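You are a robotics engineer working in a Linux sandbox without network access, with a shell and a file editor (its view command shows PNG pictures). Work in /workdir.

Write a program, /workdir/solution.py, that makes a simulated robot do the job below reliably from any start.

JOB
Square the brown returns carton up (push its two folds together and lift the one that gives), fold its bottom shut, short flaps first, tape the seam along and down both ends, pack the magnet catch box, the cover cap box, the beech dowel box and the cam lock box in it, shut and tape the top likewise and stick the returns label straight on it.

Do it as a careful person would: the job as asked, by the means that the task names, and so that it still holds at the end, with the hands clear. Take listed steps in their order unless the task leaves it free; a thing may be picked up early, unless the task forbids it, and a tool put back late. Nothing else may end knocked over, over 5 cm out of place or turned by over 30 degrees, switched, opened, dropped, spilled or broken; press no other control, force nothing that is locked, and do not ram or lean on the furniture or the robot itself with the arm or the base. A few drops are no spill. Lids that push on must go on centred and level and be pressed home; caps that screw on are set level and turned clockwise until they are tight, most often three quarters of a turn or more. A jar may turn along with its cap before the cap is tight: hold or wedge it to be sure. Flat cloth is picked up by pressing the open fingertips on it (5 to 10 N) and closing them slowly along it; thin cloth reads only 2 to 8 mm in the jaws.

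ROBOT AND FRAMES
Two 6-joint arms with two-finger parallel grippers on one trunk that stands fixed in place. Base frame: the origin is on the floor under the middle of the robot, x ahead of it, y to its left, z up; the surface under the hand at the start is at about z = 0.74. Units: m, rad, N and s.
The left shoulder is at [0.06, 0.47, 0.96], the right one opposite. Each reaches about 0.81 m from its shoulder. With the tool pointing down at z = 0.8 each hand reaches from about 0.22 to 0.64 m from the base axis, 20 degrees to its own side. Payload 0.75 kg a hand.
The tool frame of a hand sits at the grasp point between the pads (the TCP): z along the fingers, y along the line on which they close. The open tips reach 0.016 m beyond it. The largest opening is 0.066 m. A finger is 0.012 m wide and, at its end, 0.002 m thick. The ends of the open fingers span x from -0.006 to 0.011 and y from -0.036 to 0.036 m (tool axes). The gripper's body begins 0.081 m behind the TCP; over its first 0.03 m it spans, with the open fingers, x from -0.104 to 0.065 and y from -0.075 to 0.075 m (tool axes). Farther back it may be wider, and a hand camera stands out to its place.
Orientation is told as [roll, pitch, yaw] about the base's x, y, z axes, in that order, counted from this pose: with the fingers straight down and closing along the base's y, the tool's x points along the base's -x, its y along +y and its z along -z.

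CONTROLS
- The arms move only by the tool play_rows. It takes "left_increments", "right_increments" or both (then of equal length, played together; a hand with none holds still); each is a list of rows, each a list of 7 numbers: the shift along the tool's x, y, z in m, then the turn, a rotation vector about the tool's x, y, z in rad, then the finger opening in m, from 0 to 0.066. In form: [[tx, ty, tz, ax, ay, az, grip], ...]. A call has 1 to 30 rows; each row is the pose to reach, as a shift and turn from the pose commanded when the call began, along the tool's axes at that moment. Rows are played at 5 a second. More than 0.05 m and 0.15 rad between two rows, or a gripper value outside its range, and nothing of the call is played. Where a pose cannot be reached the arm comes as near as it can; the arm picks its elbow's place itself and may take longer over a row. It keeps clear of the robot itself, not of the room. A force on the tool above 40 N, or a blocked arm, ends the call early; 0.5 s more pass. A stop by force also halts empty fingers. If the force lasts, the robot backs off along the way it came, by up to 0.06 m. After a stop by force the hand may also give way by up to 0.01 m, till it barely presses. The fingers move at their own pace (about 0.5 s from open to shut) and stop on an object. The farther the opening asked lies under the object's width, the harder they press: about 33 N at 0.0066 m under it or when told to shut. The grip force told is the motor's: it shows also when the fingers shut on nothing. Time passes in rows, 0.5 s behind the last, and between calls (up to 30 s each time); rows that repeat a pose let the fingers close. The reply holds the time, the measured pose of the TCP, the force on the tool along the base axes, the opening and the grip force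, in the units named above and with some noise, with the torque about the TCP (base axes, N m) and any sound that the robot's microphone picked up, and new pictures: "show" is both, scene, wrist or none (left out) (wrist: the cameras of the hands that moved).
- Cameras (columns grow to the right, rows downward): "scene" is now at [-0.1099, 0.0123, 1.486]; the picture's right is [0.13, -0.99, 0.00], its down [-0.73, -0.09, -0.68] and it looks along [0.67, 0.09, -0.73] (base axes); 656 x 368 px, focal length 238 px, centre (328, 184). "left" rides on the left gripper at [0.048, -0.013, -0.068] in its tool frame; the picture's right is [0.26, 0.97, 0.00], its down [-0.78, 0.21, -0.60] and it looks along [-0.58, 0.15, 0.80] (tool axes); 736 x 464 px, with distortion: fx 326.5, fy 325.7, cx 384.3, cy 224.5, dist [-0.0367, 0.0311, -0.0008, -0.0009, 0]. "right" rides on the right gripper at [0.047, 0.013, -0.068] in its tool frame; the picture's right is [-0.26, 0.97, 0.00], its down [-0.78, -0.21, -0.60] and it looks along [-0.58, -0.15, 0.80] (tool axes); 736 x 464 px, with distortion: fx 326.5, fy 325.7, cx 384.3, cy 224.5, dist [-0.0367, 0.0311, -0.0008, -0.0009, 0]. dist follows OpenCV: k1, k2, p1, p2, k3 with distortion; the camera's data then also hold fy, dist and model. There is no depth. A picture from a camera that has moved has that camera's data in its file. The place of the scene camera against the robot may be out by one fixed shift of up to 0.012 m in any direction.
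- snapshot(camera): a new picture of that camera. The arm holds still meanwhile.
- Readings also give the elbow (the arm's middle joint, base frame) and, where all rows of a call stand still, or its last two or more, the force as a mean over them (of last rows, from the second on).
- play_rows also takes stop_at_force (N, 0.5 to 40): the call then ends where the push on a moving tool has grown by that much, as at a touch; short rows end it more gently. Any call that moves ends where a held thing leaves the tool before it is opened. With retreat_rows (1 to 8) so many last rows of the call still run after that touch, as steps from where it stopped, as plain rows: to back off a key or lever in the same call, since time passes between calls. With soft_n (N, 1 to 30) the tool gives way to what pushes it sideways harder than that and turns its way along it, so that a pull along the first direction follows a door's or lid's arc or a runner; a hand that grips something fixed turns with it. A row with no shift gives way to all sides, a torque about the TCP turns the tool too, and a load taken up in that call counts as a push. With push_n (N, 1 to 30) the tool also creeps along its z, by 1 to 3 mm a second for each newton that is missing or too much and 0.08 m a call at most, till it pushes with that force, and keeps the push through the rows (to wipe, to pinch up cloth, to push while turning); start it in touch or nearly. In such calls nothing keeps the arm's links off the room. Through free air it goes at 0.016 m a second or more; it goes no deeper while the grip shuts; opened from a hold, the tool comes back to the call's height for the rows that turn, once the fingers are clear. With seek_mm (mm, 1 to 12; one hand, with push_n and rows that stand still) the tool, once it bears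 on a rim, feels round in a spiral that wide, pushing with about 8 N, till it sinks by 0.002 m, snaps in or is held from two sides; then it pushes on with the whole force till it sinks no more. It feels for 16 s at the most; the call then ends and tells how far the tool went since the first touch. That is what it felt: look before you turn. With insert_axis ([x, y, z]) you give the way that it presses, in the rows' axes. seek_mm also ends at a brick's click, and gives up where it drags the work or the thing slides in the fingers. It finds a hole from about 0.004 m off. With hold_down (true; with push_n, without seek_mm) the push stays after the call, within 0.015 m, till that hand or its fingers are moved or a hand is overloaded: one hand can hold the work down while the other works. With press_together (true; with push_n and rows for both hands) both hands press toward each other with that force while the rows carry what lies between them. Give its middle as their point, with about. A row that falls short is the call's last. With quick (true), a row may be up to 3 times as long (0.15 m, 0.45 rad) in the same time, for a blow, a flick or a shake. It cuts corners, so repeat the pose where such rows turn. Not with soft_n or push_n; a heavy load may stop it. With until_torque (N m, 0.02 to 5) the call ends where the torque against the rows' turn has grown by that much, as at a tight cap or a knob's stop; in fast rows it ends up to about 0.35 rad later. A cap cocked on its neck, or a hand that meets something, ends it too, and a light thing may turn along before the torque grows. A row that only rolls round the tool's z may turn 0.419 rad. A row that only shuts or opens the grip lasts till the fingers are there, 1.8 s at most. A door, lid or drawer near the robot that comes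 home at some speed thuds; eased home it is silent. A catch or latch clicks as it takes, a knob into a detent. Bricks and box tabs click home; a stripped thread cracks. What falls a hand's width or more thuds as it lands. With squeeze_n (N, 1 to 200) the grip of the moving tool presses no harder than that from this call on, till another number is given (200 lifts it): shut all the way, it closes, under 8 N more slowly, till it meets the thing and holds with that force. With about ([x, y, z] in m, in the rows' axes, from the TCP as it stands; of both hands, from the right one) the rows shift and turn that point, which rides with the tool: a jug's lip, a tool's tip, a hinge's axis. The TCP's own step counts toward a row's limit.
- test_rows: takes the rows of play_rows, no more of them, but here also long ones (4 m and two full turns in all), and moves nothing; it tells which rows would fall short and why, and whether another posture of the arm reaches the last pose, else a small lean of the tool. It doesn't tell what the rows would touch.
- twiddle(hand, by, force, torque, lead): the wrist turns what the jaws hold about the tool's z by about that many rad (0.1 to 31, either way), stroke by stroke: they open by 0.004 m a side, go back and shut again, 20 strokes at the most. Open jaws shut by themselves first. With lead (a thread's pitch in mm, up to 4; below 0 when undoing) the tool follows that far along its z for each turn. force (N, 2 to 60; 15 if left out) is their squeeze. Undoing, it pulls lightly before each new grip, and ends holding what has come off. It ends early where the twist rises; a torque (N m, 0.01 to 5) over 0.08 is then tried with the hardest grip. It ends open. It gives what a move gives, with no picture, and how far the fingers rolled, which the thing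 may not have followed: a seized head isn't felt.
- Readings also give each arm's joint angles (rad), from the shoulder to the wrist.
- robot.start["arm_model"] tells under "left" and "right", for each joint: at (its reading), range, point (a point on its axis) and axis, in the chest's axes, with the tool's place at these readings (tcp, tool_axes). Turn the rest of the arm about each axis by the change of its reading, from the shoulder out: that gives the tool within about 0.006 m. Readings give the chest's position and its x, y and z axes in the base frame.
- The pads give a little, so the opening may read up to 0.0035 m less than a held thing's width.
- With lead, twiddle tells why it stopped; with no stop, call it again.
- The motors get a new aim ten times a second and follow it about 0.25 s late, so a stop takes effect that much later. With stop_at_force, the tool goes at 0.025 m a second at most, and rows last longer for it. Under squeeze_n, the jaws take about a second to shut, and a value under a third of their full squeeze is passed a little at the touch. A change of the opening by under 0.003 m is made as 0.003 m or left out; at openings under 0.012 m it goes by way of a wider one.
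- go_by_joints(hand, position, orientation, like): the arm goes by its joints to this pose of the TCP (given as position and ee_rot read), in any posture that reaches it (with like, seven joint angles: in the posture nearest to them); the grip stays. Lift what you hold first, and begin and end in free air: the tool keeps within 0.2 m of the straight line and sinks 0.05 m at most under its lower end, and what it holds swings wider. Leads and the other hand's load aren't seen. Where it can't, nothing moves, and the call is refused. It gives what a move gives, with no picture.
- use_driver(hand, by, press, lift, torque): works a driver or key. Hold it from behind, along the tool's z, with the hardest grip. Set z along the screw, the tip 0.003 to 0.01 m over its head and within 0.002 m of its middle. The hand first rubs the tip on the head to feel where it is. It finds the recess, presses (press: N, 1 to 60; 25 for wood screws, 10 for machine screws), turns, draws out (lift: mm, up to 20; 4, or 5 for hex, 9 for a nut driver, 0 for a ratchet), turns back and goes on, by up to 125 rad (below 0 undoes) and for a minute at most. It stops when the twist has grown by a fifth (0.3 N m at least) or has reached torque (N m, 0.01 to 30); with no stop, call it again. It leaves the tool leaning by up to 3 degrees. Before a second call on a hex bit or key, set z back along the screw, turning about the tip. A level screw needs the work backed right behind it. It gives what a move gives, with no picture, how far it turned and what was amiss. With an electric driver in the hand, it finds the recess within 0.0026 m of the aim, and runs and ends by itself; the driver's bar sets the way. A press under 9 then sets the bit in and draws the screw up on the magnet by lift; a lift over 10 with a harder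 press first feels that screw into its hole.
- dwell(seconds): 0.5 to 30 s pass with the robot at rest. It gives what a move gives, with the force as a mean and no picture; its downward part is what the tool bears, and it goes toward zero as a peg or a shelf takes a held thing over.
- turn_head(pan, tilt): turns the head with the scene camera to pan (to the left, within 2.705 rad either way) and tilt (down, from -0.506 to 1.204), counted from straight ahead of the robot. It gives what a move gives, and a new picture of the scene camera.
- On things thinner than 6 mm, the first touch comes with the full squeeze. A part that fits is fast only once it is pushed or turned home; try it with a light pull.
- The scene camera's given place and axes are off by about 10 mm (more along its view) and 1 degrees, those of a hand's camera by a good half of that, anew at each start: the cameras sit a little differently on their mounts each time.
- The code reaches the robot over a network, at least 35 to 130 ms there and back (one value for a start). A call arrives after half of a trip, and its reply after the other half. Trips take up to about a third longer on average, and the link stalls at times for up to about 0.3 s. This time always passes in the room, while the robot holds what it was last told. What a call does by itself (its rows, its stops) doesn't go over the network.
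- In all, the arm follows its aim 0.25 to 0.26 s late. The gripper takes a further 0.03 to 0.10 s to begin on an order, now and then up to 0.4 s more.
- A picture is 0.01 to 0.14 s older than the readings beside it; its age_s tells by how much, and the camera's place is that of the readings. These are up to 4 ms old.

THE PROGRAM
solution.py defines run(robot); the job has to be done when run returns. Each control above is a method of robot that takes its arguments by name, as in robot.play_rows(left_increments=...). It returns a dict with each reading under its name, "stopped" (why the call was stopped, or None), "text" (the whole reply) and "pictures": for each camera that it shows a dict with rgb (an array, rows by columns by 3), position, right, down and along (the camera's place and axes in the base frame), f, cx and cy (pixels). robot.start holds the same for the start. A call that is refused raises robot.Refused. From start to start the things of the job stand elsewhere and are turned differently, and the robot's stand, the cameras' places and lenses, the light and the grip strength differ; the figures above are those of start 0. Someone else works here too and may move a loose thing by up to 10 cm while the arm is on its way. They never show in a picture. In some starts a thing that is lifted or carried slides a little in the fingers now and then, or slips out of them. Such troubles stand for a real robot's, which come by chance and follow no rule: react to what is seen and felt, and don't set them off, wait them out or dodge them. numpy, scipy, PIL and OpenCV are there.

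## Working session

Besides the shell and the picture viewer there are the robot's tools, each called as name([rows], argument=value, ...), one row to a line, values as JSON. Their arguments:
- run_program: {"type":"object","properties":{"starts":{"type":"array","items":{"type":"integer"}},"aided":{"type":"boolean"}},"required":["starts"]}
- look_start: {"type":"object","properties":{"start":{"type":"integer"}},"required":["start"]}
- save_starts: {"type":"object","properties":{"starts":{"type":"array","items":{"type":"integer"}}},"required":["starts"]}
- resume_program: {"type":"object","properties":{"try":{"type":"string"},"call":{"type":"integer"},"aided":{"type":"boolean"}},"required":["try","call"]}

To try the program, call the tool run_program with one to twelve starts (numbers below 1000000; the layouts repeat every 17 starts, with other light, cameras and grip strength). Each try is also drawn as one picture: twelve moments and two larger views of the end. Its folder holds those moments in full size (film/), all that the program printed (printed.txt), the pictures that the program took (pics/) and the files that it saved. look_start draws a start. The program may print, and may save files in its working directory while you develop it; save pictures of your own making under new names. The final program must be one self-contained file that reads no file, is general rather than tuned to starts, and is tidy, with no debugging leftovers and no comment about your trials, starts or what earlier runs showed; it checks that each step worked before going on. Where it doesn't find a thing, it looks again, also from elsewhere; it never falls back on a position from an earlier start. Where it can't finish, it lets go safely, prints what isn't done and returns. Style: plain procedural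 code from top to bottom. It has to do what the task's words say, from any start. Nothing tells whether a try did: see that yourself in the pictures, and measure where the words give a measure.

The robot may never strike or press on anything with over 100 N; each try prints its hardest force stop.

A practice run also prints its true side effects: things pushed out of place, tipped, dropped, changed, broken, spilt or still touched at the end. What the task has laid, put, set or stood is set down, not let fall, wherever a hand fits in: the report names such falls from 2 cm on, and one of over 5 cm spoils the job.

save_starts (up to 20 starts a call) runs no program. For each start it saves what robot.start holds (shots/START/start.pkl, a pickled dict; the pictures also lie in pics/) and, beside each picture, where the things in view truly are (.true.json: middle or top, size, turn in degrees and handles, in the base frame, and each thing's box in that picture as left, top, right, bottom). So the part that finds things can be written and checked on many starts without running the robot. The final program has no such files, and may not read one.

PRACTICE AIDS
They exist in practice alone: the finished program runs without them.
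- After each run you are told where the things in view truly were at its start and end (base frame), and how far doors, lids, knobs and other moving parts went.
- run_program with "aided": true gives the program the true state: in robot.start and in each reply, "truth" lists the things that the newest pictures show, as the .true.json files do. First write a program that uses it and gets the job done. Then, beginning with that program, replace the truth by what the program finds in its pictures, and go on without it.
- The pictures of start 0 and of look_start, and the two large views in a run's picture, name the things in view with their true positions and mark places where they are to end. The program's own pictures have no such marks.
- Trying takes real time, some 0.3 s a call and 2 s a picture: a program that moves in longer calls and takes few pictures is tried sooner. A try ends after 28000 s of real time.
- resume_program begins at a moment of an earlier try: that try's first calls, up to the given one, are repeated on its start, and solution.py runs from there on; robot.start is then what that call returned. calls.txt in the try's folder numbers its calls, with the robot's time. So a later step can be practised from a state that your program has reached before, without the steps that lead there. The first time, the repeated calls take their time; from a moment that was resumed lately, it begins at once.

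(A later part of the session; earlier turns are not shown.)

View /workdir/dev/v.png

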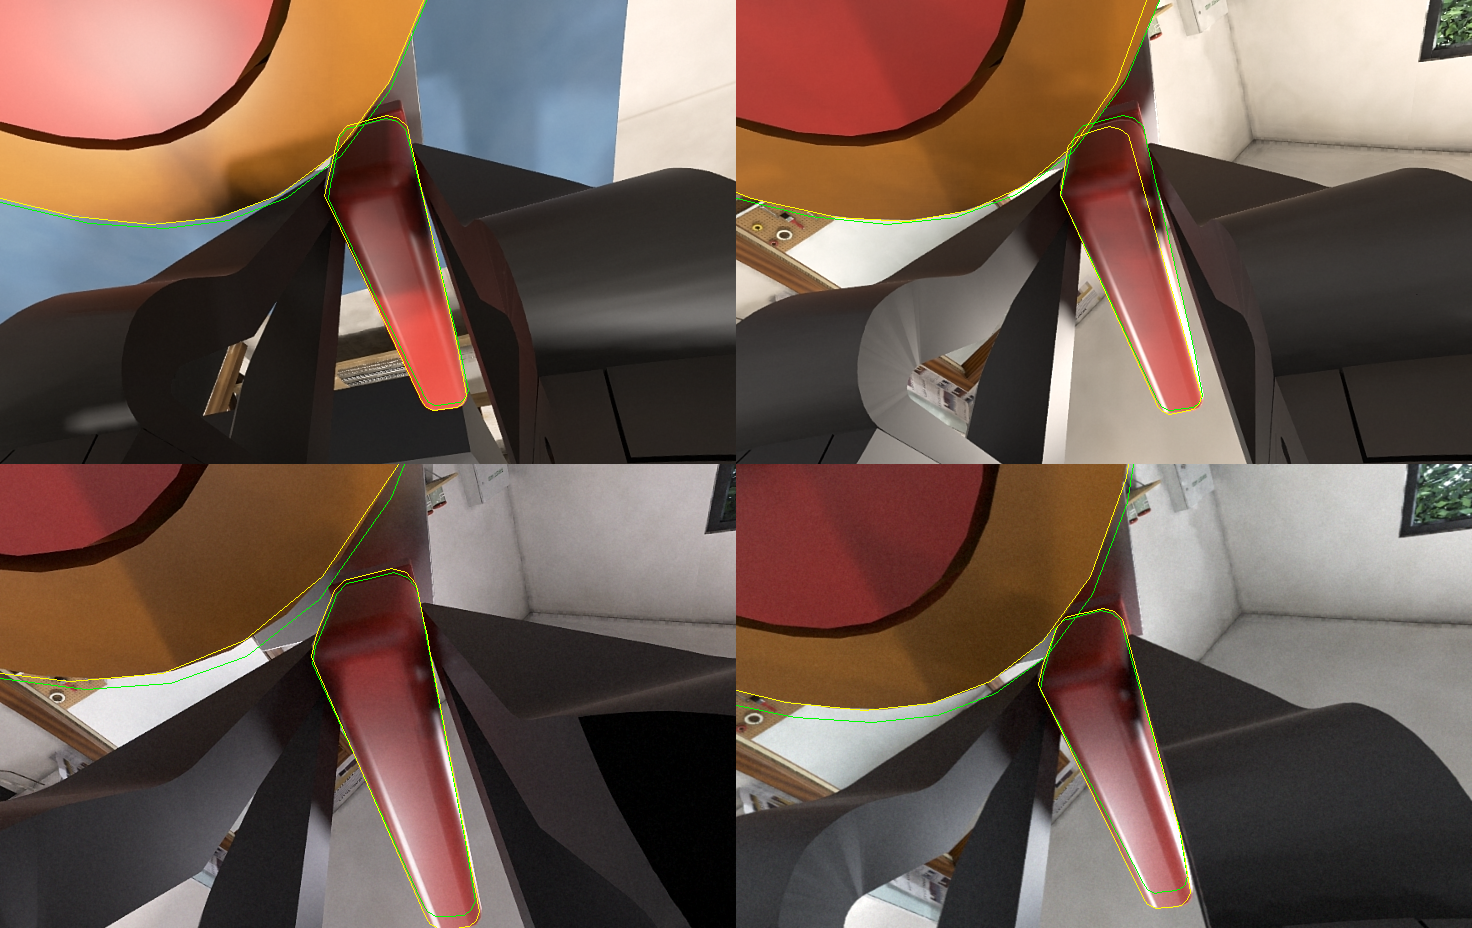

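```bash
cd /workdir && wc -l src/*.py && cat src/a_core.py
```

```text
   384 src/a_core.py
   267 src/b_see.py
   194 src/c_room.py
   178 src/d_find.py
   124 src/dev_tools.py
   373 src/e_fold.py
   100 src/f_flaps.py
   264 src/g_tape.py
   259 src/h_pack.py
   125 src/i_label.py
   212 src/j_job.py
  2480 total
"""Squares up, packs, tapes and labels the returns carton with two arms.

Poses are 4 x 4 matrices in the base frame; lengths are in metres and angles in degrees, joint angles in radians.
"""
import math
from types import SimpleNamespace

import cv2
import numpy as np
from scipy.ndimage import map_coordinates
from scipy.optimize import linear_sum_assignment
from scipy.spatial.transform import Rotation

X, Y, Z = np.eye(3)
TABLE = 0.74


class Trouble(Exception):
    """A step could not be done."""


class Lost(Trouble):
    """A thing is not where it was last seen, or has left the fingers."""


# ---------------------------------------------------------------- geometry

def vec(*values):
    return np.array(values, float)


def unit(v):
    return np.asarray(v, float) / np.linalg.norm(v)


def pose(position, axes=np.eye(3)):
    T = np.eye(4)
    T[:3, :3], T[:3, 3] = axes, position
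    return T


def shift(x=0.0, y=0.0, z=0.0):
    return pose((x, y, z))


def spin(axis, degrees):
    return pose((0, 0, 0), cv2.Rodrigues(unit(axis) * math.radians(degrees))[0])


def nudge(twist):
    """The pose of a shift and a rotation vector, given as six numbers."""
    return pose(twist[:3], cv2.Rodrigues(np.array(twist[3:6], float))[0])


def twist_of(T):
    return np.r_[T[:3, 3], Rotation.from_matrix(T[:3, :3]).as_rotvec()]


def inverse(T):
    return pose(-T[:3, :3].T @ T[:3, 3], T[:3, :3].T)


def put(T, points):
    return np.asarray(points, float) @ T[:3, :3].T + T[:3, 3]


def blend(A, B, part):
    return A @ nudge(twist_of(inverse(A) @ B) * part)


def on_table(x, y, yaw):
    return shift(x, y, TABLE) @ spin(Z, yaw)


def yaw_of(T):
    return math.degrees(math.atan2(T[1, 0], T[0, 0]))


def wrap(degrees, period=360.0):
    return (degrees + period / 2) % period - period / 2


def solve(misfit, sizes, tolerance, rounds=1, guess=0.0):
    """The unknowns, of about these sizes, that make the misfits least, and the weights of that finding.

    Misfits well over the tolerance count little.
    """
    x = np.zeros(len(sizes)) + np.divide(guess, sizes)
    for _ in range(rounds):
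        here = misfit(x * sizes)
        slope = np.column_stack([(misfit((x + step) * sizes) - here) / 1e-3 for step in 1e-3 * np.eye(len(x))])
        change = np.zeros(len(x))
        for ease in (4, 2, 1, 1, 1, 1):
            trust = 1 / (1 + ((here + slope @ change) / (ease * tolerance)) ** 2)
            weights = slope.T @ (slope * trust[:, None]) + np.eye(len(x))
            change = -np.linalg.solve(weights, slope.T @ (trust * here) + x)
        x += change
    return x * sizes, weights / np.outer(sizes, sizes)


# ---------------------------------------------------------------- the arms

UPPER_ARM = vec(0.0595, 0.0, 0.3)
FOREARM, HAND, TIP = 0.3, 0.2, 0.016
OPEN = 0.066
JOINT_LOW = vec(-3.054, -1.815, 0.035, -3.054, -1.832, -3.054)
JOINT_HIGH = vec(3.054, 1.221, 3.106, 3.054, 2.199, 3.054)
STIFFNESS = vec(155.0, 115.0, 220.0, 85.0, 85.0, 11.5)
DOWN = spin(Y, 180)


def new_arm(name, side):
    return SimpleNamespace(name=name, side=side, shoulder=vec(0.06, 0.47 * side, 0.96), error=np.zeros(15),
                           grip=OPEN, push=np.zeros(3), load=(0.0, np.zeros(3)), drag=np.zeros(6), trim=np.zeros(6),
                           held=np.zeros((0, 3)), point=np.zeros(3))


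LEFT, RIGHT = new_arm("left", 1), new_arm("right", -1)
ARMS = (LEFT, RIGHT)
JOB = SimpleNamespace(robot=None, blocks={}, heard="", gun=None, label=None, boxes={}, packed=[], board_home=None)


def chain(arm, q):
    """A point on each joint's axis, the axes, and the tool's pose as the motors would read it at joint angles q."""
    R, p = np.eye(3), arm.shoulder
    points, axes = [], []
    for joint, link in enumerate((0 * Z, UPPER_ARM, FOREARM * Z, 0 * Z, 0 * Z, HAND * Z)):
        axis = Y if joint in (1, 2, 4) else -arm.side * Z
        points.append(p)
        axes.append(R @ axis)
        R = R @ cv2.Rodrigues(axis * q[joint])[0]
        p = p + R @ link
    return np.array(points), np.array(axes), pose(p, R)


def tool_at(arm, q, error=None):
    """Where the tool truly is at readings q. The error holds six joint offsets, a shoulder shift and a camera twist."""
    error = arm.error if error is None else error
    return pose(error[6:9]) @ chain(arm, q + error[:6])[2]


def postures(arm, T):
    """The readings, for both ways of bending the wrist, at which the tool truly has pose T."""
    wrist = T[:3, 3] - HAND * T[:3, 2] - arm.shoulder - arm.error[6:9]
    upper, crook = np.linalg.norm(UPPER_ARM), math.atan2(UPPER_ARM[0], UPPER_ARM[2])
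    cosine = (wrist @ wrist - upper ** 2 - FOREARM ** 2) / (2 * upper * FOREARM)
    if abs(cosine) > 1:
        return []
    waist, bend = math.atan2(wrist[1], wrist[0]), math.acos(cosine)
    lean = (math.atan2(math.hypot(wrist[0], wrist[1]), wrist[2])
            - math.atan2(FOREARM * math.sin(bend), upper + FOREARM * math.cos(bend)))
    M = (cv2.Rodrigues(Z * waist)[0] @ cv2.Rodrigues(Y * (lean + bend))[0]).T @ T[:3, :3]
    found = []
    for way in (1, -1):
        roll, twirl = math.atan2(way * M[1, 2], way * M[0, 2]), math.atan2(way * M[2, 1], -way * M[2, 0])
        pitch = way * math.acos(np.clip(M[2, 2], -1, 1))
        found.append(vec(-arm.side * waist, lean - crook, bend + crook, -arm.side * roll, pitch, -arm.side * twirl)
                     - arm.error[:6])
    return found


def leeway(q):
    """How far the joints are from their limits and the elbow from being stretched."""
    return min(np.min(q - JOINT_LOW), np.min(JOINT_HIGH - q), np.min(q[..., 2]) - 0.35)


def posture_near(arm, T, near):
    found = postures(arm, T)
    return min(found, key=lambda q: np.abs(q - near).sum()) if found else None


def best_posture(arm, poses):
    """The leeway and the first posture of the best way to pass through the poses without flipping the wrist."""
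    best = (-math.inf, None)
    for first in postures(arm, poses[0]):
        q, room = first, leeway(first)
        for T in poses[1:]:
            following = posture_near(arm, T, q)
            if following is None or np.abs(following - q).max() > 2.0:
                room = -math.inf
                break
            q, room = following, min(room, leeway(following))
        if min(room, 0.3) > min(best[0], 0.3):
            best = (room, first)
    return best


def lag(arm, q):
    """By how much the command has to lead readings q against gravity, joint friction and the wanted push."""
    points, axes, T = chain(arm, q)
    shoulder, elbow, wrist = points[0], points[2], points[3]
    masses = ((1, 0.8, 0.2 * shoulder + 0.8 * elbow), (2, 0.8, 0.4 * elbow + 0.6 * wrist),
              (4, 0.75, wrist + 0.07 * T[:3, 2]), (5, 0.1, put(T, (-0.08, 0, -0.125))))

    def torque(force, point):
        return np.sum(axes * np.cross(point - points, force), axis=1)

    weight = sum(torque(-9.8 * mass * Z, point)[1] for _, mass, point in masses)
    sag = vec(0, -0.0035 - 0.00275 * weight, -0.0055, 0, 0, 0)
    effort = torque(arm.push, put(T, arm.point)) + torque(9.8 * arm.load[0] * Z, put(T, arm.load[1]))
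    friction = vec(0.003, 0.0075 + 0.0017 * abs(weight + effort[1]), 0.0085, 0.004, 0.0045, 0.004)
    return sag + 0.9 * friction * arm.drag + effort / STIFFNESS + arm.trim


def take(reply):
    """Notes the readings of a reply."""
    for arm in ARMS:
        arm.q = np.delete(np.array(reply[arm.name + "_joint angles"], float), 2)
        arm.pose = tool_at(arm, arm.q)
        arm.force = np.array(reply[arm.name + "_force"], float)
        arm.torque = np.array(reply[arm.name + "_torque"], float)  #D
        arm.width = reply[arm.name + "_gripper_width"]
    return reply


def rest_where_it_is(arm):
    arm.trim, arm.drag, arm.push = np.zeros(6), np.zeros(6), np.zeros(3)
    arm.aim, arm.goal, arm.sent = arm.q, arm.pose, chain(arm, arm.q + lag(arm, arm.q))[2]


def commands_for(arm, poses, push):
    """The commanded poses that bring the tool through the poses, while its push changes evenly to the given one."""
    commands, first_push = [], arm.push
    for count, T in enumerate(poses, 1):
        q = posture_near(arm, T, arm.aim)
        if q is None or leeway(q) < 0 or np.abs(q - arm.aim).max() > 1.0:
            raise Trouble(f"the {arm.name} arm cannot reach {T[:3, 3].round(3)}")
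        arm.drag = np.clip(arm.drag + (q - arm.aim) / 0.0015, -1, 1)
        arm.trim = arm.trim * np.exp(-np.abs(q - arm.aim).max() / 0.3)
        arm.push = first_push + (push - first_push) * count / len(poses)
        arm.aim, arm.goal = q, T
        commands.append(chain(arm, q + lag(arm, q))[2])
    return commands


def send(arms, tracks, **options):
    """Plays one list of commanded poses for each arm, with rows put in where a step is too long."""
    rows, last = [], [arm.sent for arm in arms]
    for row in zip(*tracks):
        steps = [twist_of(inverse(A) @ B) for A, B in zip(last, row)]
        parts = max(int(max(np.linalg.norm(s[:3]) / 0.048, np.linalg.norm(s[3:]) / 0.145)) + 1 for s in steps)
        rows += [[blend(A, B, k / parts) for A, B in zip(last, row)] for k in range(1, parts + 1)]
        last = row
    for first in range(0, len(rows), 30):
        batch = rows[first:first + 30]
        increments = {arm.name + "_increments": [[*map(float, twist_of(inverse(arm.sent) @ row[k])), float(arm.grip)]
                                                 for row in batch] for k, arm in enumerate(arms)}
        reply = take(JOB.robot.play_rows(**increments, **options))
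        for arm, T in zip(arms, batch[-1]):
            arm.sent = T
        JOB.heard += reply["text"].partition("heard:")[2].partition("\n")[0]
        trace(arms, reply)  #D
        if reply["stopped"] or "out of reach" in reply["text"]:
            for arm in arms:
                rest_where_it_is(arm)
            raise (Lost if "left the tool" in reply["text"] else Trouble)(reply["stopped"] or "a pose is out of reach")


def glide(*legs, speed=0.12, **options):
    """Moves the arms together. Each leg is (arm, poses) or (arm, poses, push), with equally many poses."""
    arms = [leg[0] for leg in legs]
    tracks, last = [[] for _ in legs], [arm.goal for arm in arms]
    for row in zip(*(leg[1] for leg in legs)):
        steps = [twist_of(inverse(A) @ B) for A, B in zip(last, row)]
        length = max(max(np.linalg.norm(s[:3]), 0.2 * np.linalg.norm(s[3:])) for s in steps)
        parts = max(1, math.ceil(length / (0.2 * speed) - 0.01))
        for track, A, B in zip(tracks, last, row):
            track += [blend(A, B, k / parts) for k in range(1, parts + 1)]
        last = row
    pushes = [leg[2] if len(leg) > 2 else leg[0].push for leg in legs]
    send(arms, [commands_for(*each) for each in zip(arms, tracks, pushes)], **options)


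def move(arm, *poses, speed=0.12, push=None, **options):
    glide((arm, poses, arm.push if push is None else push), speed=speed, **options)


def set_grip(arm, opening, **options):
    arm.grip = opening
    send([arm], [[arm.sent]], **options)


def miss(arm):
    """From the tool's goal to where it is."""
    return arm.pose[:3, 3] - arm.goal[:3, 3]


def settle(*arms, within=0.002):
    """Trims the commands of arms in free air until their tools are at their goals."""
    for _ in range(3):
        off = [arm for arm in arms if np.linalg.norm(miss(arm)) > within or np.abs(arm.aim - arm.q).max() > 0.012]
        if not off:
            return
        for arm in off:
            wanting = arm.aim - arm.q
            arm.drag = np.where(np.abs(wanting) > 0.0012, np.sign(wanting), arm.drag)
            arm.trim = arm.trim + np.where(np.abs(wanting) > 0.0012, 0.6 * wanting, 0)
        glide(*((arm, [arm.goal]) for arm in off))


def give_way(arm, way):
    """Moves the tool's goal, along a way, to where the tool is."""
    arm.goal = pose(unit(way) * (miss(arm) @ unit(way))) @ arm.goal


def feel(*legs):
    """Moves each arm, given with a step, on by such steps until something holds it back. That is then its goal.

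    Friction alone may keep an arm two steps behind, but does not make the force grow.
    """
    free, least = legs, {arm.name: math.inf for arm, _ in legs}
    for _ in range(16):
        glide(*((arm, [pose(step) @ arm.goal]) for arm, step in free))
        still_free = []
        for arm, step in free:
            behind, force = -miss(arm) @ step / (step @ step), -arm.force @ unit(step)
            least[arm.name] = min(least[arm.name], force)
            if behind < 1.2 or (behind < 3.2 and force < least[arm.name] + 4.5):
                still_free.append((arm, step))
        free = still_free
        if not free:
            for arm, step in legs:
                give_way(arm, step)
            return
    raise Trouble("the fingers feel nothing where they should")


def joint_path(stops, step):
    """Postures by way of the stops. The two roll joints stand still while the wrist is nearly straight."""
    way = [stops[0]]
    for start, goal in zip(stops, stops[1:]):
        first, last = (np.r_[q[:4], math.copysign(max(abs(q[4]), 0.3), q[4]), q[5]] for q in (start, goal))
        way.append(first)
        if first[4] * last[4] < 0:
            crossing = [first + (last - first) * (first[4] - bend) / (first[4] - last[4])
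                        for bend in np.sign(first[4]) * vec(0.3, -0.3)]
            way += [np.where(np.isin(range(6), (3, 5)), np.mean(crossing, axis=0), q) for q in crossing]
        way += [last, goal]
    return np.concatenate([np.linspace(A, B, 2 + int(np.abs(B - A).max() / step))[1:] for A, B in zip(way, way[1:])])


def follow(arm, stops):
    """Goes by way of postures, which may flip the wrist, and waits a little at each so as not to cut the corner."""
    arm.trim, arm.push, commands = np.zeros(6), np.zeros(3), []
    for stop in stops:
        commands += commands[-1:]
        path = joint_path([arm.aim, stop], 0.015)
        tools, last = [chain(arm, q)[2] for q in path], chain(arm, arm.aim)[2]
        for k, q in enumerate(path):
            following = min(k + 1, len(path) - 1)
            step = twist_of(inverse(last) @ tools[following])
            if following == k or max(np.linalg.norm(step[:3]) / 0.045, np.linalg.norm(step[3:]) / 0.135,
                                     np.abs(path[following] - arm.aim).max() / 0.18) > 1:
                arm.drag = np.clip(arm.drag + (q - arm.aim) / 0.0015, -1, 1)
                arm.aim, last = q, tools[k]
                commands.append(chain(arm, q + lag(arm, q))[2])
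    arm.goal = tool_at(arm, arm.aim)
    send([arm], [commands])
    if np.abs(arm.q - arm.aim).max() > 0.25:
        log("    WRONG BRANCH", arm.q.round(2), arm.aim.round(2))  #D
        go_by_joints(arm, arm.aim)


def go_by_joints(arm, q):
    """Lets the robot find its own way to a posture, after which the commanded pose is known exactly."""
    command = chain(arm, q + lag(arm, q))[2]
    angles = Rotation.from_matrix(command[:3, :3] @ DOWN[:3, :3].T).as_euler("xyz")
    try:
        reply = take(JOB.robot.go_by_joints(hand=arm.name, position=command[:3, 3].tolist(), orientation=angles.tolist(),
                                            like=np.insert(q, 2, 0.0).tolist()))
    except JOB.robot.Refused:
        reply = {"stopped": "refused"}
    arm.aim, arm.goal, arm.sent = q, tool_at(arm, q), command
    if reply["stopped"]:
        rest_where_it_is(arm)
        raise Trouble(f"the {arm.name} arm did not get to {command[:3, 3].round(3)}")


def fingers(tips, heading, lean, roll=0.0):
    """The pose with the fingertips at a place, leaning from straight down toward a heading.

    With no roll the fingers are side by side and the small camera is under them.
    """
    return pose(tips) @ spin(Z, heading) @ spin(Y, -lean) @ DOWN @ spin(Z, roll) @ shift(z=-TIP)
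```

```bash
cd /workdir && cat src/c_room.py src/j_job.py
```

```text
# ---------------------------------------------------------------- room to move

def block(frame, low, high):
    """A box between two corners given in a frame."""
    low, high = np.asarray(low, float), np.asarray(high, float)
    return inverse(frame @ pose((low + high) / 2)), np.abs(high - low) / 2


def corners(low, high, count=2):
    return np.stack(np.meshgrid(*np.linspace(low, high, count).T, indexing="ij"), -1).reshape(-1, 3)


def distance(points, blocks):
    """From the nearest of the points to the blocks, up to a tenth of a metre; negative inside."""
    low, high, nearest = points.min(axis=0), points.max(axis=0), 0.1
    for frame, half in blocks:
        if np.max(np.abs(put(frame, (low + high) / 2)) - np.abs(frame[:3, :3]) @ (high - low) / 2 - half) < nearest:
            beyond = np.abs(frame[:3, :3] @ points.T + frame[:3, 3:]) - half[:, None]
            nearest = min(nearest, np.min(np.sqrt(np.sum(np.maximum(beyond, 0) ** 2, axis=0)) + np.minimum(beyond.max(axis=0), 0)))
    return nearest


# The rail, the motor, the wrist and the two cameras, in the tool's frame.
HAND_PARTS = [((-0.022, -0.075, -0.105), (0.022, 0.075, -0.081)), ((-0.03, -0.03, -0.14), (0.03, 0.03, -0.105)),
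              ((-0.03, -0.03, -0.23), (0.03, 0.03, -0.14)), ((-0.104, -0.025, -0.145), (-0.03, 0.025, -0.105)),
              ((0.03, -0.03, -0.095), (0.065, 0.03, -0.07))]
HAND_POINTS = np.concatenate([corners(low, high, 3) for low, high in HAND_PARTS])
BONE_PARTS, BONE_GIRTH = np.repeat(np.linspace(0, 1, 7), 6)[:, None], np.tile(0.035 * np.r_[np.eye(3), -np.eye(3)], (7, 1))
PLATFORM = block(np.eye(4), (-1.0, -2.0, 0.0), (0.195, 2.0, 0.81))
FURNITURE = [PLATFORM, block(np.eye(4), (0.0, -2.0, 0.0), (2.0, 2.0, TABLE)), block(np.eye(4), (-1.0, -0.2, 0.0), (-0.04, 0.2, 2.0))]


def finger_points(opening):
    return np.concatenate([corners((-wide, -opening / 2 - thick, z), (wide, opening / 2 + thick, z))[::2]
                           for z, wide, thick in ((TIP, 0.006, 0.002), (-0.02, 0.017, 0.018), (-0.055, 0.027, 0.033))])


def arm_points(arm, q):
    """Points round the hand's body and the forearm, without the fingers."""
    joints, _, T = chain(arm, q + arm.error[:6])
    return np.concatenate([put(T, HAND_POINTS), joints[2] + BONE_PARTS * (joints[3] - joints[2]) + BONE_GIRTH])


def hand_blocks(T):
    return [block(T, low, high) for low, high in HAND_PARTS]


def things(*besides):
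    return [each for name, blocks in JOB.blocks.items() if name not in besides for each in blocks]


def obstacles(*besides):
    return FURNITURE + things(*besides)


def room_for(points, poses):
    """How well points of the carton keep clear of other things at all the poses, as a merit."""
    return distance(np.concatenate([put(T, points) for T in poses]), [PLATFORM] + things("carton")) / 0.015


def merit(arm, poses, blocks, to_beat=-1.0):
    """How well the arm can pass through the poses, from 1 (with ease) to under 0 (not at all), and its first posture."""
    choices, best = [postures(arm, T) for T in poses], (-math.inf, [None])
    for way in range(2 * all(choices)):
        path = np.array([each[way] for each in choices])
        if np.abs(np.diff(path, axis=0)).max(initial=0) < 1.2:
            ease = min(1.0, (leeway(path) - 0.03) / 0.3, (np.abs(path[:, 4] + arm.error[4]).min() - 0.08) / 0.25)
            best = max(best, (ease, path), key=lambda each: each[0])
    score, path = best
    if score > to_beat:
        points = np.concatenate([arm_points(arm, q) for q in path])
        score = min(score, (distance(points, blocks) - 0.003) / 0.025)
        if score > to_beat and distance(points, [PLATFORM]) < 0.06:
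            as_read = np.concatenate([put(chain(arm, q)[2], HAND_POINTS) for q in path])
            score = min(score, (distance(as_read, [PLATFORM]) - 0.02) / 0.02)
    return score, path[0]


def best_plan(arm, plans, blocks, enough=0.85):
    """The merit, the plan (a list of poses) and the first posture of the best of the plans. Early ones are preferred."""
    best = (-math.inf, None, None)
    for plan in plans:
        to_beat = best[0] + 0.1 * (best[0] > 0)
        score, posture = merit(arm, plan, blocks, max(to_beat, 0))
        if score > to_beat:
            best = (score, plan, posture)
        if best[0] > enough:
            break
    return best


def choose(arm, plans, blocks, what):
    score, plan, posture = best_plan(arm, plans, blocks)
    log("   choose", arm.name, what, round(score, 2), [p is plan for p in plans].index(True) if plan else None)  #D
    if score <= 0:
        raise Trouble(f"the {arm.name} arm finds no way to {what}")
    return plan, posture


def raised(T, height):
    return shift(z=height) @ T


def arm_blocks(arm):
    """Blocks round an arm's hand, its forearm and what it holds."""
    joints, axes, T = chain(arm, arm.q + arm.error[:6])
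    along = unit(joints[3] - joints[2])
    forearm = pose(joints[2], np.column_stack([np.cross(axes[2], along), axes[2], along]))
    blocks = hand_blocks(T) + [block(forearm, (-0.035, -0.035, 0), (0.035, 0.035, FOREARM))]
    return blocks + ([block(T, arm.held.min(axis=0), arm.held.max(axis=0))] if len(arm.held) else [])


def clearance(arm, q, blocks):
    reaching = put(tool_at(arm, q), np.r_[finger_points(max(arm.grip, arm.width)), arm.held])
    return distance(np.r_[arm_points(arm, q), reaching], blocks)


def ways_out(arm, q):
    """A posture, and postures that have the tool higher or farther back."""
    T = tool_at(arm, q)
    inward = unit((arm.shoulder - T[:3, 3]) * (1, 1, 0))
    found = [posture_near(arm, pose(up * Z + back * inward) @ T @ shift(z=-behind), q)
             for up, back, behind in ((0.06, 0, 0), (0, 0, 0.07), (0.13, 0.02, 0), (0.07, 0, 0.07), (0.2, 0.06, 0))]
    found += [q + np.r_[change, 0, 0, 0] for change in ((0, -0.25, 0), (0, -0.5, 0), (0, -0.8, 0), (0, -0.55, 0.25),
                                                        (0.25, -0.45, 0), (-0.25, -0.45, 0), (0, -0.3, -0.4))]
    return [q] + [each for each in found if each is not None and leeway(each) > 0.03]


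def route(arm, goal):
    """The shortest list of postures that leads to the goal clear of everything."""
    blocks, start, known = obstacles() + arm_blocks(RIGHT if arm is LEFT else LEFT), arm.q, {}
    ends = [(clearance(arm, q, blocks), q) for q in (start, goal)]

    def spare(first, last):
        if (id(first), id(last)) not in known:
            known[id(first), id(last)] = min(
                clearance(arm, q, blocks) - min(0.03, *(room + 0.04 * np.abs(q - end).max() for room, end in ends))
                for q in joint_path([first, last], 0.1))
        return known[id(first), id(last)]

    outs, ins = ways_out(arm, start), ways_out(arm, goal)
    ways = [[start, first, last, goal] for first in outs for last in ins]
    best = (-math.inf, None)
    for way in sorted(ways, key=lambda way: np.linalg.norm(np.diff(way, axis=0) * (2, 2, 1.5, 1, 1, 0.5), axis=1).sum()):
        least = min(spare(*way[:2]), spare(*way[2:]))
        if least > best[0]:
            best = max(best, (min(least, spare(*way[1:3])), way), key=lambda each: each[0])
        if best[0] > -0.003:
            break
    stops = [q for before, q in zip(best[1], best[1][1:]) if q is not before]
    if len(stops) > 1 or best[0] < -0.003: log("    route", len(stops), round(best[0], 3), np.round([e[0] for e in ends], 3))  #D
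    if best[0] < -0.018:
        raise Trouble(f"the {arm.name} arm finds no free way")
    return stops


def swing(arm, T, posture=None):
    """Goes to a pose through free air."""
    q = best_posture(arm, [T])[1] if posture is None else posture
    if q is None or leeway(q) < 0:
        raise Trouble(f"the {arm.name} arm cannot reach {T[:3, 3].round(3)}")
    follow(arm, route(arm, q))


def parked(arm):
    return fingers((0.27, 0.42 * arm.side, 1.06), -20 * arm.side, 20)


def park(*arms):
    """Takes the arms out of the scene camera's view."""
    for arm in arms:
        if np.linalg.norm(twist_of(inverse(parked(arm)) @ arm.goal)) > 0.02:
            swing(arm, parked(arm))
            go_by_joints(arm, arm.aim)


def best_place(preferred, tests):
    """The merit and the place on the table near a preferred one at which the worst of the tests comes out best."""
    moves = [(x, y, turn) for x in np.arange(-4, 5) * 0.015 for y in np.arange(-7, 8) * 0.02 for turn in range(-21, 22, 7)]
    costs = np.linalg.norm(np.multiply(moves, (5.0, 3.0, 0.018)), axis=1)
    best, tests = (-0.5, -math.inf, None), list(tests)
    for cost, (x, y, turn) in sorted(zip(costs, moves)):
        place, score = shift(x, y) @ preferred @ spin(Z, turn), 0.5
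        if score - cost <= best[0]:
            break
        for test in tests:
            score = min(score, test(place))
            if score <= max(0, best[0] + cost):
                tests.insert(0, tests.pop(tests.index(test)))
                break
        else:
            best = (score - cost, score, place)
    return best[1:]


# ---------------------------------------------------------------- places for the work

TURNING, SEALING, PACKING = on_table(0.385, -0.06, 100), on_table(0.38, -0.05, 135), on_table(0.365, -0.01, 133)


def footing(roll):
    """The test that the carton stands clear of other things, and well back from the table's edge."""
    points = carton_points(roll)
    return lambda stand: min(room_for(points, [stand]), (stand[0, 3] - JOB.edge - 0.065) / 0.025)


def turning_test(first_roll, last_roll):
    return lambda stand: plan_turn(stand, first_roll, stand, last_roll)[0]


def sliding_test(roll, other=None):
    """The test that the carton can be slid to another stand, or else swivelled a little."""
    return lambda stand: plan_slide(stand, either(other, stand @ spin(Z, 12)), roll)[0]


def sealing_tests(roll):
    plans = [plan_end_hold, plan_side_hold, plan_taping, plan_short_folds,
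             lambda top: plan_long_folds(top, -30 * (roll == UPRIGHT))]
    return [footing(roll)] + [lambda stand, plan=plan: plan(rim(stand, roll))[0] for plan in plans]


def packing_tests():
    return ([footing(UPRIGHT), lambda stand: plan_spreading(rim(stand, UPRIGHT))[0]]
            + [lambda stand, slot=slot: plan_packing(stand, slot)[0] for slot in SLOTS]
            + [lambda stand, name=name: plan_picking(name, stand)[0] for name in BOX_INKS if name not in JOB.packed]
            + [lambda stand, side=side: plan_closing_up(stand, side)[0] for side in (1, -1)])


def place_for(preferred, tests, what):
    score, place = best_place(preferred, tests)
    log("   PLACE", what, "%.2f" % score, "" if place is None else "(%.3f %.3f %.0f)" % (*place[:2, 3], yaw_of(place)))  #D
    if place is None:
        raise Trouble(f"there is no room to {what}")
    return place


def make_ready(preferred, tests, what):
    """Slides the carton, in one or two goes, to where it passes the tests, unless it does so where it stands."""
    for _ in range(3):
        score = min(test(JOB.stand) for test in tests)
        log("   ready", what, "%.2f" % score)  #D
        if score > 0.15:
            return
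        goal = place_for(preferred, tests, what)
        if score > 0 and min(test(goal) for test in tests) < score + 0.1:
            return
        if plan_slide(JOB.stand, goal, JOB.roll)[0] < 0.1:
            legs = [lambda stand: plan_slide(JOB.stand, stand, JOB.roll)[0], sliding_test(JOB.roll, goal)]
            slide_carton(place_for(blend(JOB.stand, goal, 0.5), [footing(JOB.roll)] + legs, "slide the carton"))
        slide_carton(goal)


# ---------------------------------------------------------------- the job

def look_round():
    """Finds all the things, so as to keep clear of them."""
    find_board()
    survey_boxes(list(BOX_INKS), JOB.board[:3, 3])
    park(LEFT)
    find_label()
    find_gun()
    park(RIGHT)


def make_room():
    """Draws the board with the boxes aside for a while, if it stands where the carton has to be packed."""
    JOB.skew, JOB.flaps = 0.0, np.zeros((2, 4))
    if JOB.board_home is None and best_place(PACKING, packing_tests())[0] < 0.2:
        view = find_board()
        survey_boxes(list(BOX_INKS), JOB.board[:3, 3])

        def worth(move_by):
            moved = put(pose(move_by) @ JOB.board, corners((-0.1, -0.1, -BOARD[2]), (0.1, 0.1, -BOARD[2]), 20)[::20])
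            new = moved[np.abs(put(inverse(JOB.board), moved)[:, :2]).max(axis=1) > 0.115]
            return min(np.mean(sample(hue(view), project(view, new)) < 0.2), 0.85) + min(plan_board_drag(move_by)[0], 0.2)

        home = JOB.board
        drag_board(max((0.07 * spin(Z, heading)[:3, 0] for heading in (70, 90, 50, 110)), key=worth))
        JOB.board_home = home
        survey_boxes(list(BOX_INKS), JOB.board[:3, 3])
        park(LEFT)


def put_board_back():
    for _ in range(3 * (JOB.board_home is not None)):
        find_board()
        if apart(JOB.board, JOB.board_home) < 0.025:
            return
        drag_board((JOB.board_home - JOB.board)[:3, 3])


def lying_flat():
    """The flat carton's pose, with room for the fingers at its folds; None if it does not lie flat."""
    flat = see_flat()
    if flat is not None and plan_breaking(flat)[0] < 0.15:
        tests = [lambda goal: room_for(FLAT_POINTS, [goal]) + 0.5, lambda goal: plan_breaking(goal)[0],
                 lambda goal: plan_dragging(flat, goal)[0]]
        drag_flat(flat, place_for(flat, tests, "get at the carton's folds"))
        return see_flat()
    return flat


def square_up():
    flat = lying_flat()
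    if flat is not None:
        JOB.skew, JOB.flaps = 0.0, np.zeros((2, 4))
        JOB.blocks.pop("carton", None)
        tests = [footing(LYING), lambda stand: plan_opening(flat, stand @ spin(Z, -90))[0], turning_test(LYING, UPSIDE_DOWN)]
        goal = place_for(blend(flat @ spin(Z, 90), TURNING, 0.7), tests, "open the carton") @ spin(Z, -90)
        note_carton(flat @ spin(Z, 90), LYING)
        del JOB.blocks["carton"]
        open_past_square(break_open(flat), goal, SQUARING)
        park(LEFT, RIGHT)
    see_carton(others=[(LYING, skew) for skew in (-20, -40, -60)])
    if abs(JOB.skew) > 8:
        raise Trouble("the carton does not stay square")


def turn_over(roll, *later_tests):
    """Gives the carton a quarter turn, to a place that suits what comes later."""
    first = JOB.roll
    if first != roll % 360:
        make_ready(TURNING, [footing(first), turning_test(first, roll)], "turn the carton")
        tests = [footing(roll), lambda goal: plan_turn(JOB.stand, first, goal, roll)[0], *later_tests]
        turn_carton(place_for(TURNING, tests, "turn the carton"), roll)


def turn_upside_down():
    turn_over(UPSIDE_DOWN, sliding_test(UPSIDE_DOWN))


def fold_shut():
    """The long flaps do not go down unless the short ones have stayed level."""
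    tests, points = sealing_tests(JOB.roll), carton_points(JOB.roll)
    if JOB.packed and JOB.board_home is not None:
        tests.append(lambda stand: distance(put(stand, points), board_blocks(JOB.board_home)) / 0.015 + 0.5)
    make_ready(SEALING, tests, "shut the carton")
    if upper_flaps()[LONG].max() < 20:
        fold_short_flaps()
    fold_long_flaps()
    if upper_flaps()[LONG].min() < 30:
        raise Trouble("the long flaps do not fold down")


def turn_on_side():
    turn_over(270, turning_test(270, 360), sliding_test(UPRIGHT))


def turn_upright():
    turn_over(360, sliding_test(UPRIGHT))


def open_top():
    make_ready(PACKING, packing_tests(), "pack the carton")
    spread_long_flaps()
    if upper_flaps()[LONG].max() > -15:
        raise Trouble("the long flaps do not stay spread")


def pack_boxes():
    survey_boxes([name for name in BOX_INKS if name not in JOB.packed], JOB.board[:3, 3])
    for name, slot in zip(BOX_INKS, SLOTS):
        if name not in JOB.packed:
            pack_box(name, slot)


def stick_label():
    find_label()
    take_label()
    lay_label()


STEPS = [(calibrate, "finding the carton"), (look_round, "finding the other things"),
         (make_room, "making room"), (square_up, "squaring the carton up"),
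         (turn_upside_down, "turning it upside down"), (fold_shut, "folding the bottom shut"),
         (tape_seam, "taping the bottom"), (turn_on_side, "turning it on its side"), (turn_upright, "turning it upright"),
         (open_top, "opening the top"), (pack_boxes, "packing the boxes"), (close_up_boxes, "pushing the boxes together"),
         (fold_shut, "folding the top shut"), (tape_seam, "taping the top"), (stick_label, "sticking the label on"),
         (press_label, "pressing the label down"), (put_board_back, "putting the board back")]


def back_off():
    """Draws the hands back from whatever they touch, and parks them."""
    for arm in ARMS:
        rest_where_it_is(arm)
    for arm in ARMS:
        for away in (raised(arm.goal @ shift(z=-0.02), 0.01), raised(arm.goal @ shift(z=-0.04), 0.05)):
            try:
                move(arm, away, speed=0.05)
            except Trouble:
                break
    park(LEFT, RIGHT)


def persist(step):
    for tries_left in (2, 1, 0):
        try:
            return step()
        except Trouble as why:
            log("   TROUBLE", why)  #D
            if not tries_left or any(len(arm.held) for arm in ARMS):
                raise
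            back_off()
            if "carton" in JOB.blocks:
                see_carton()
```

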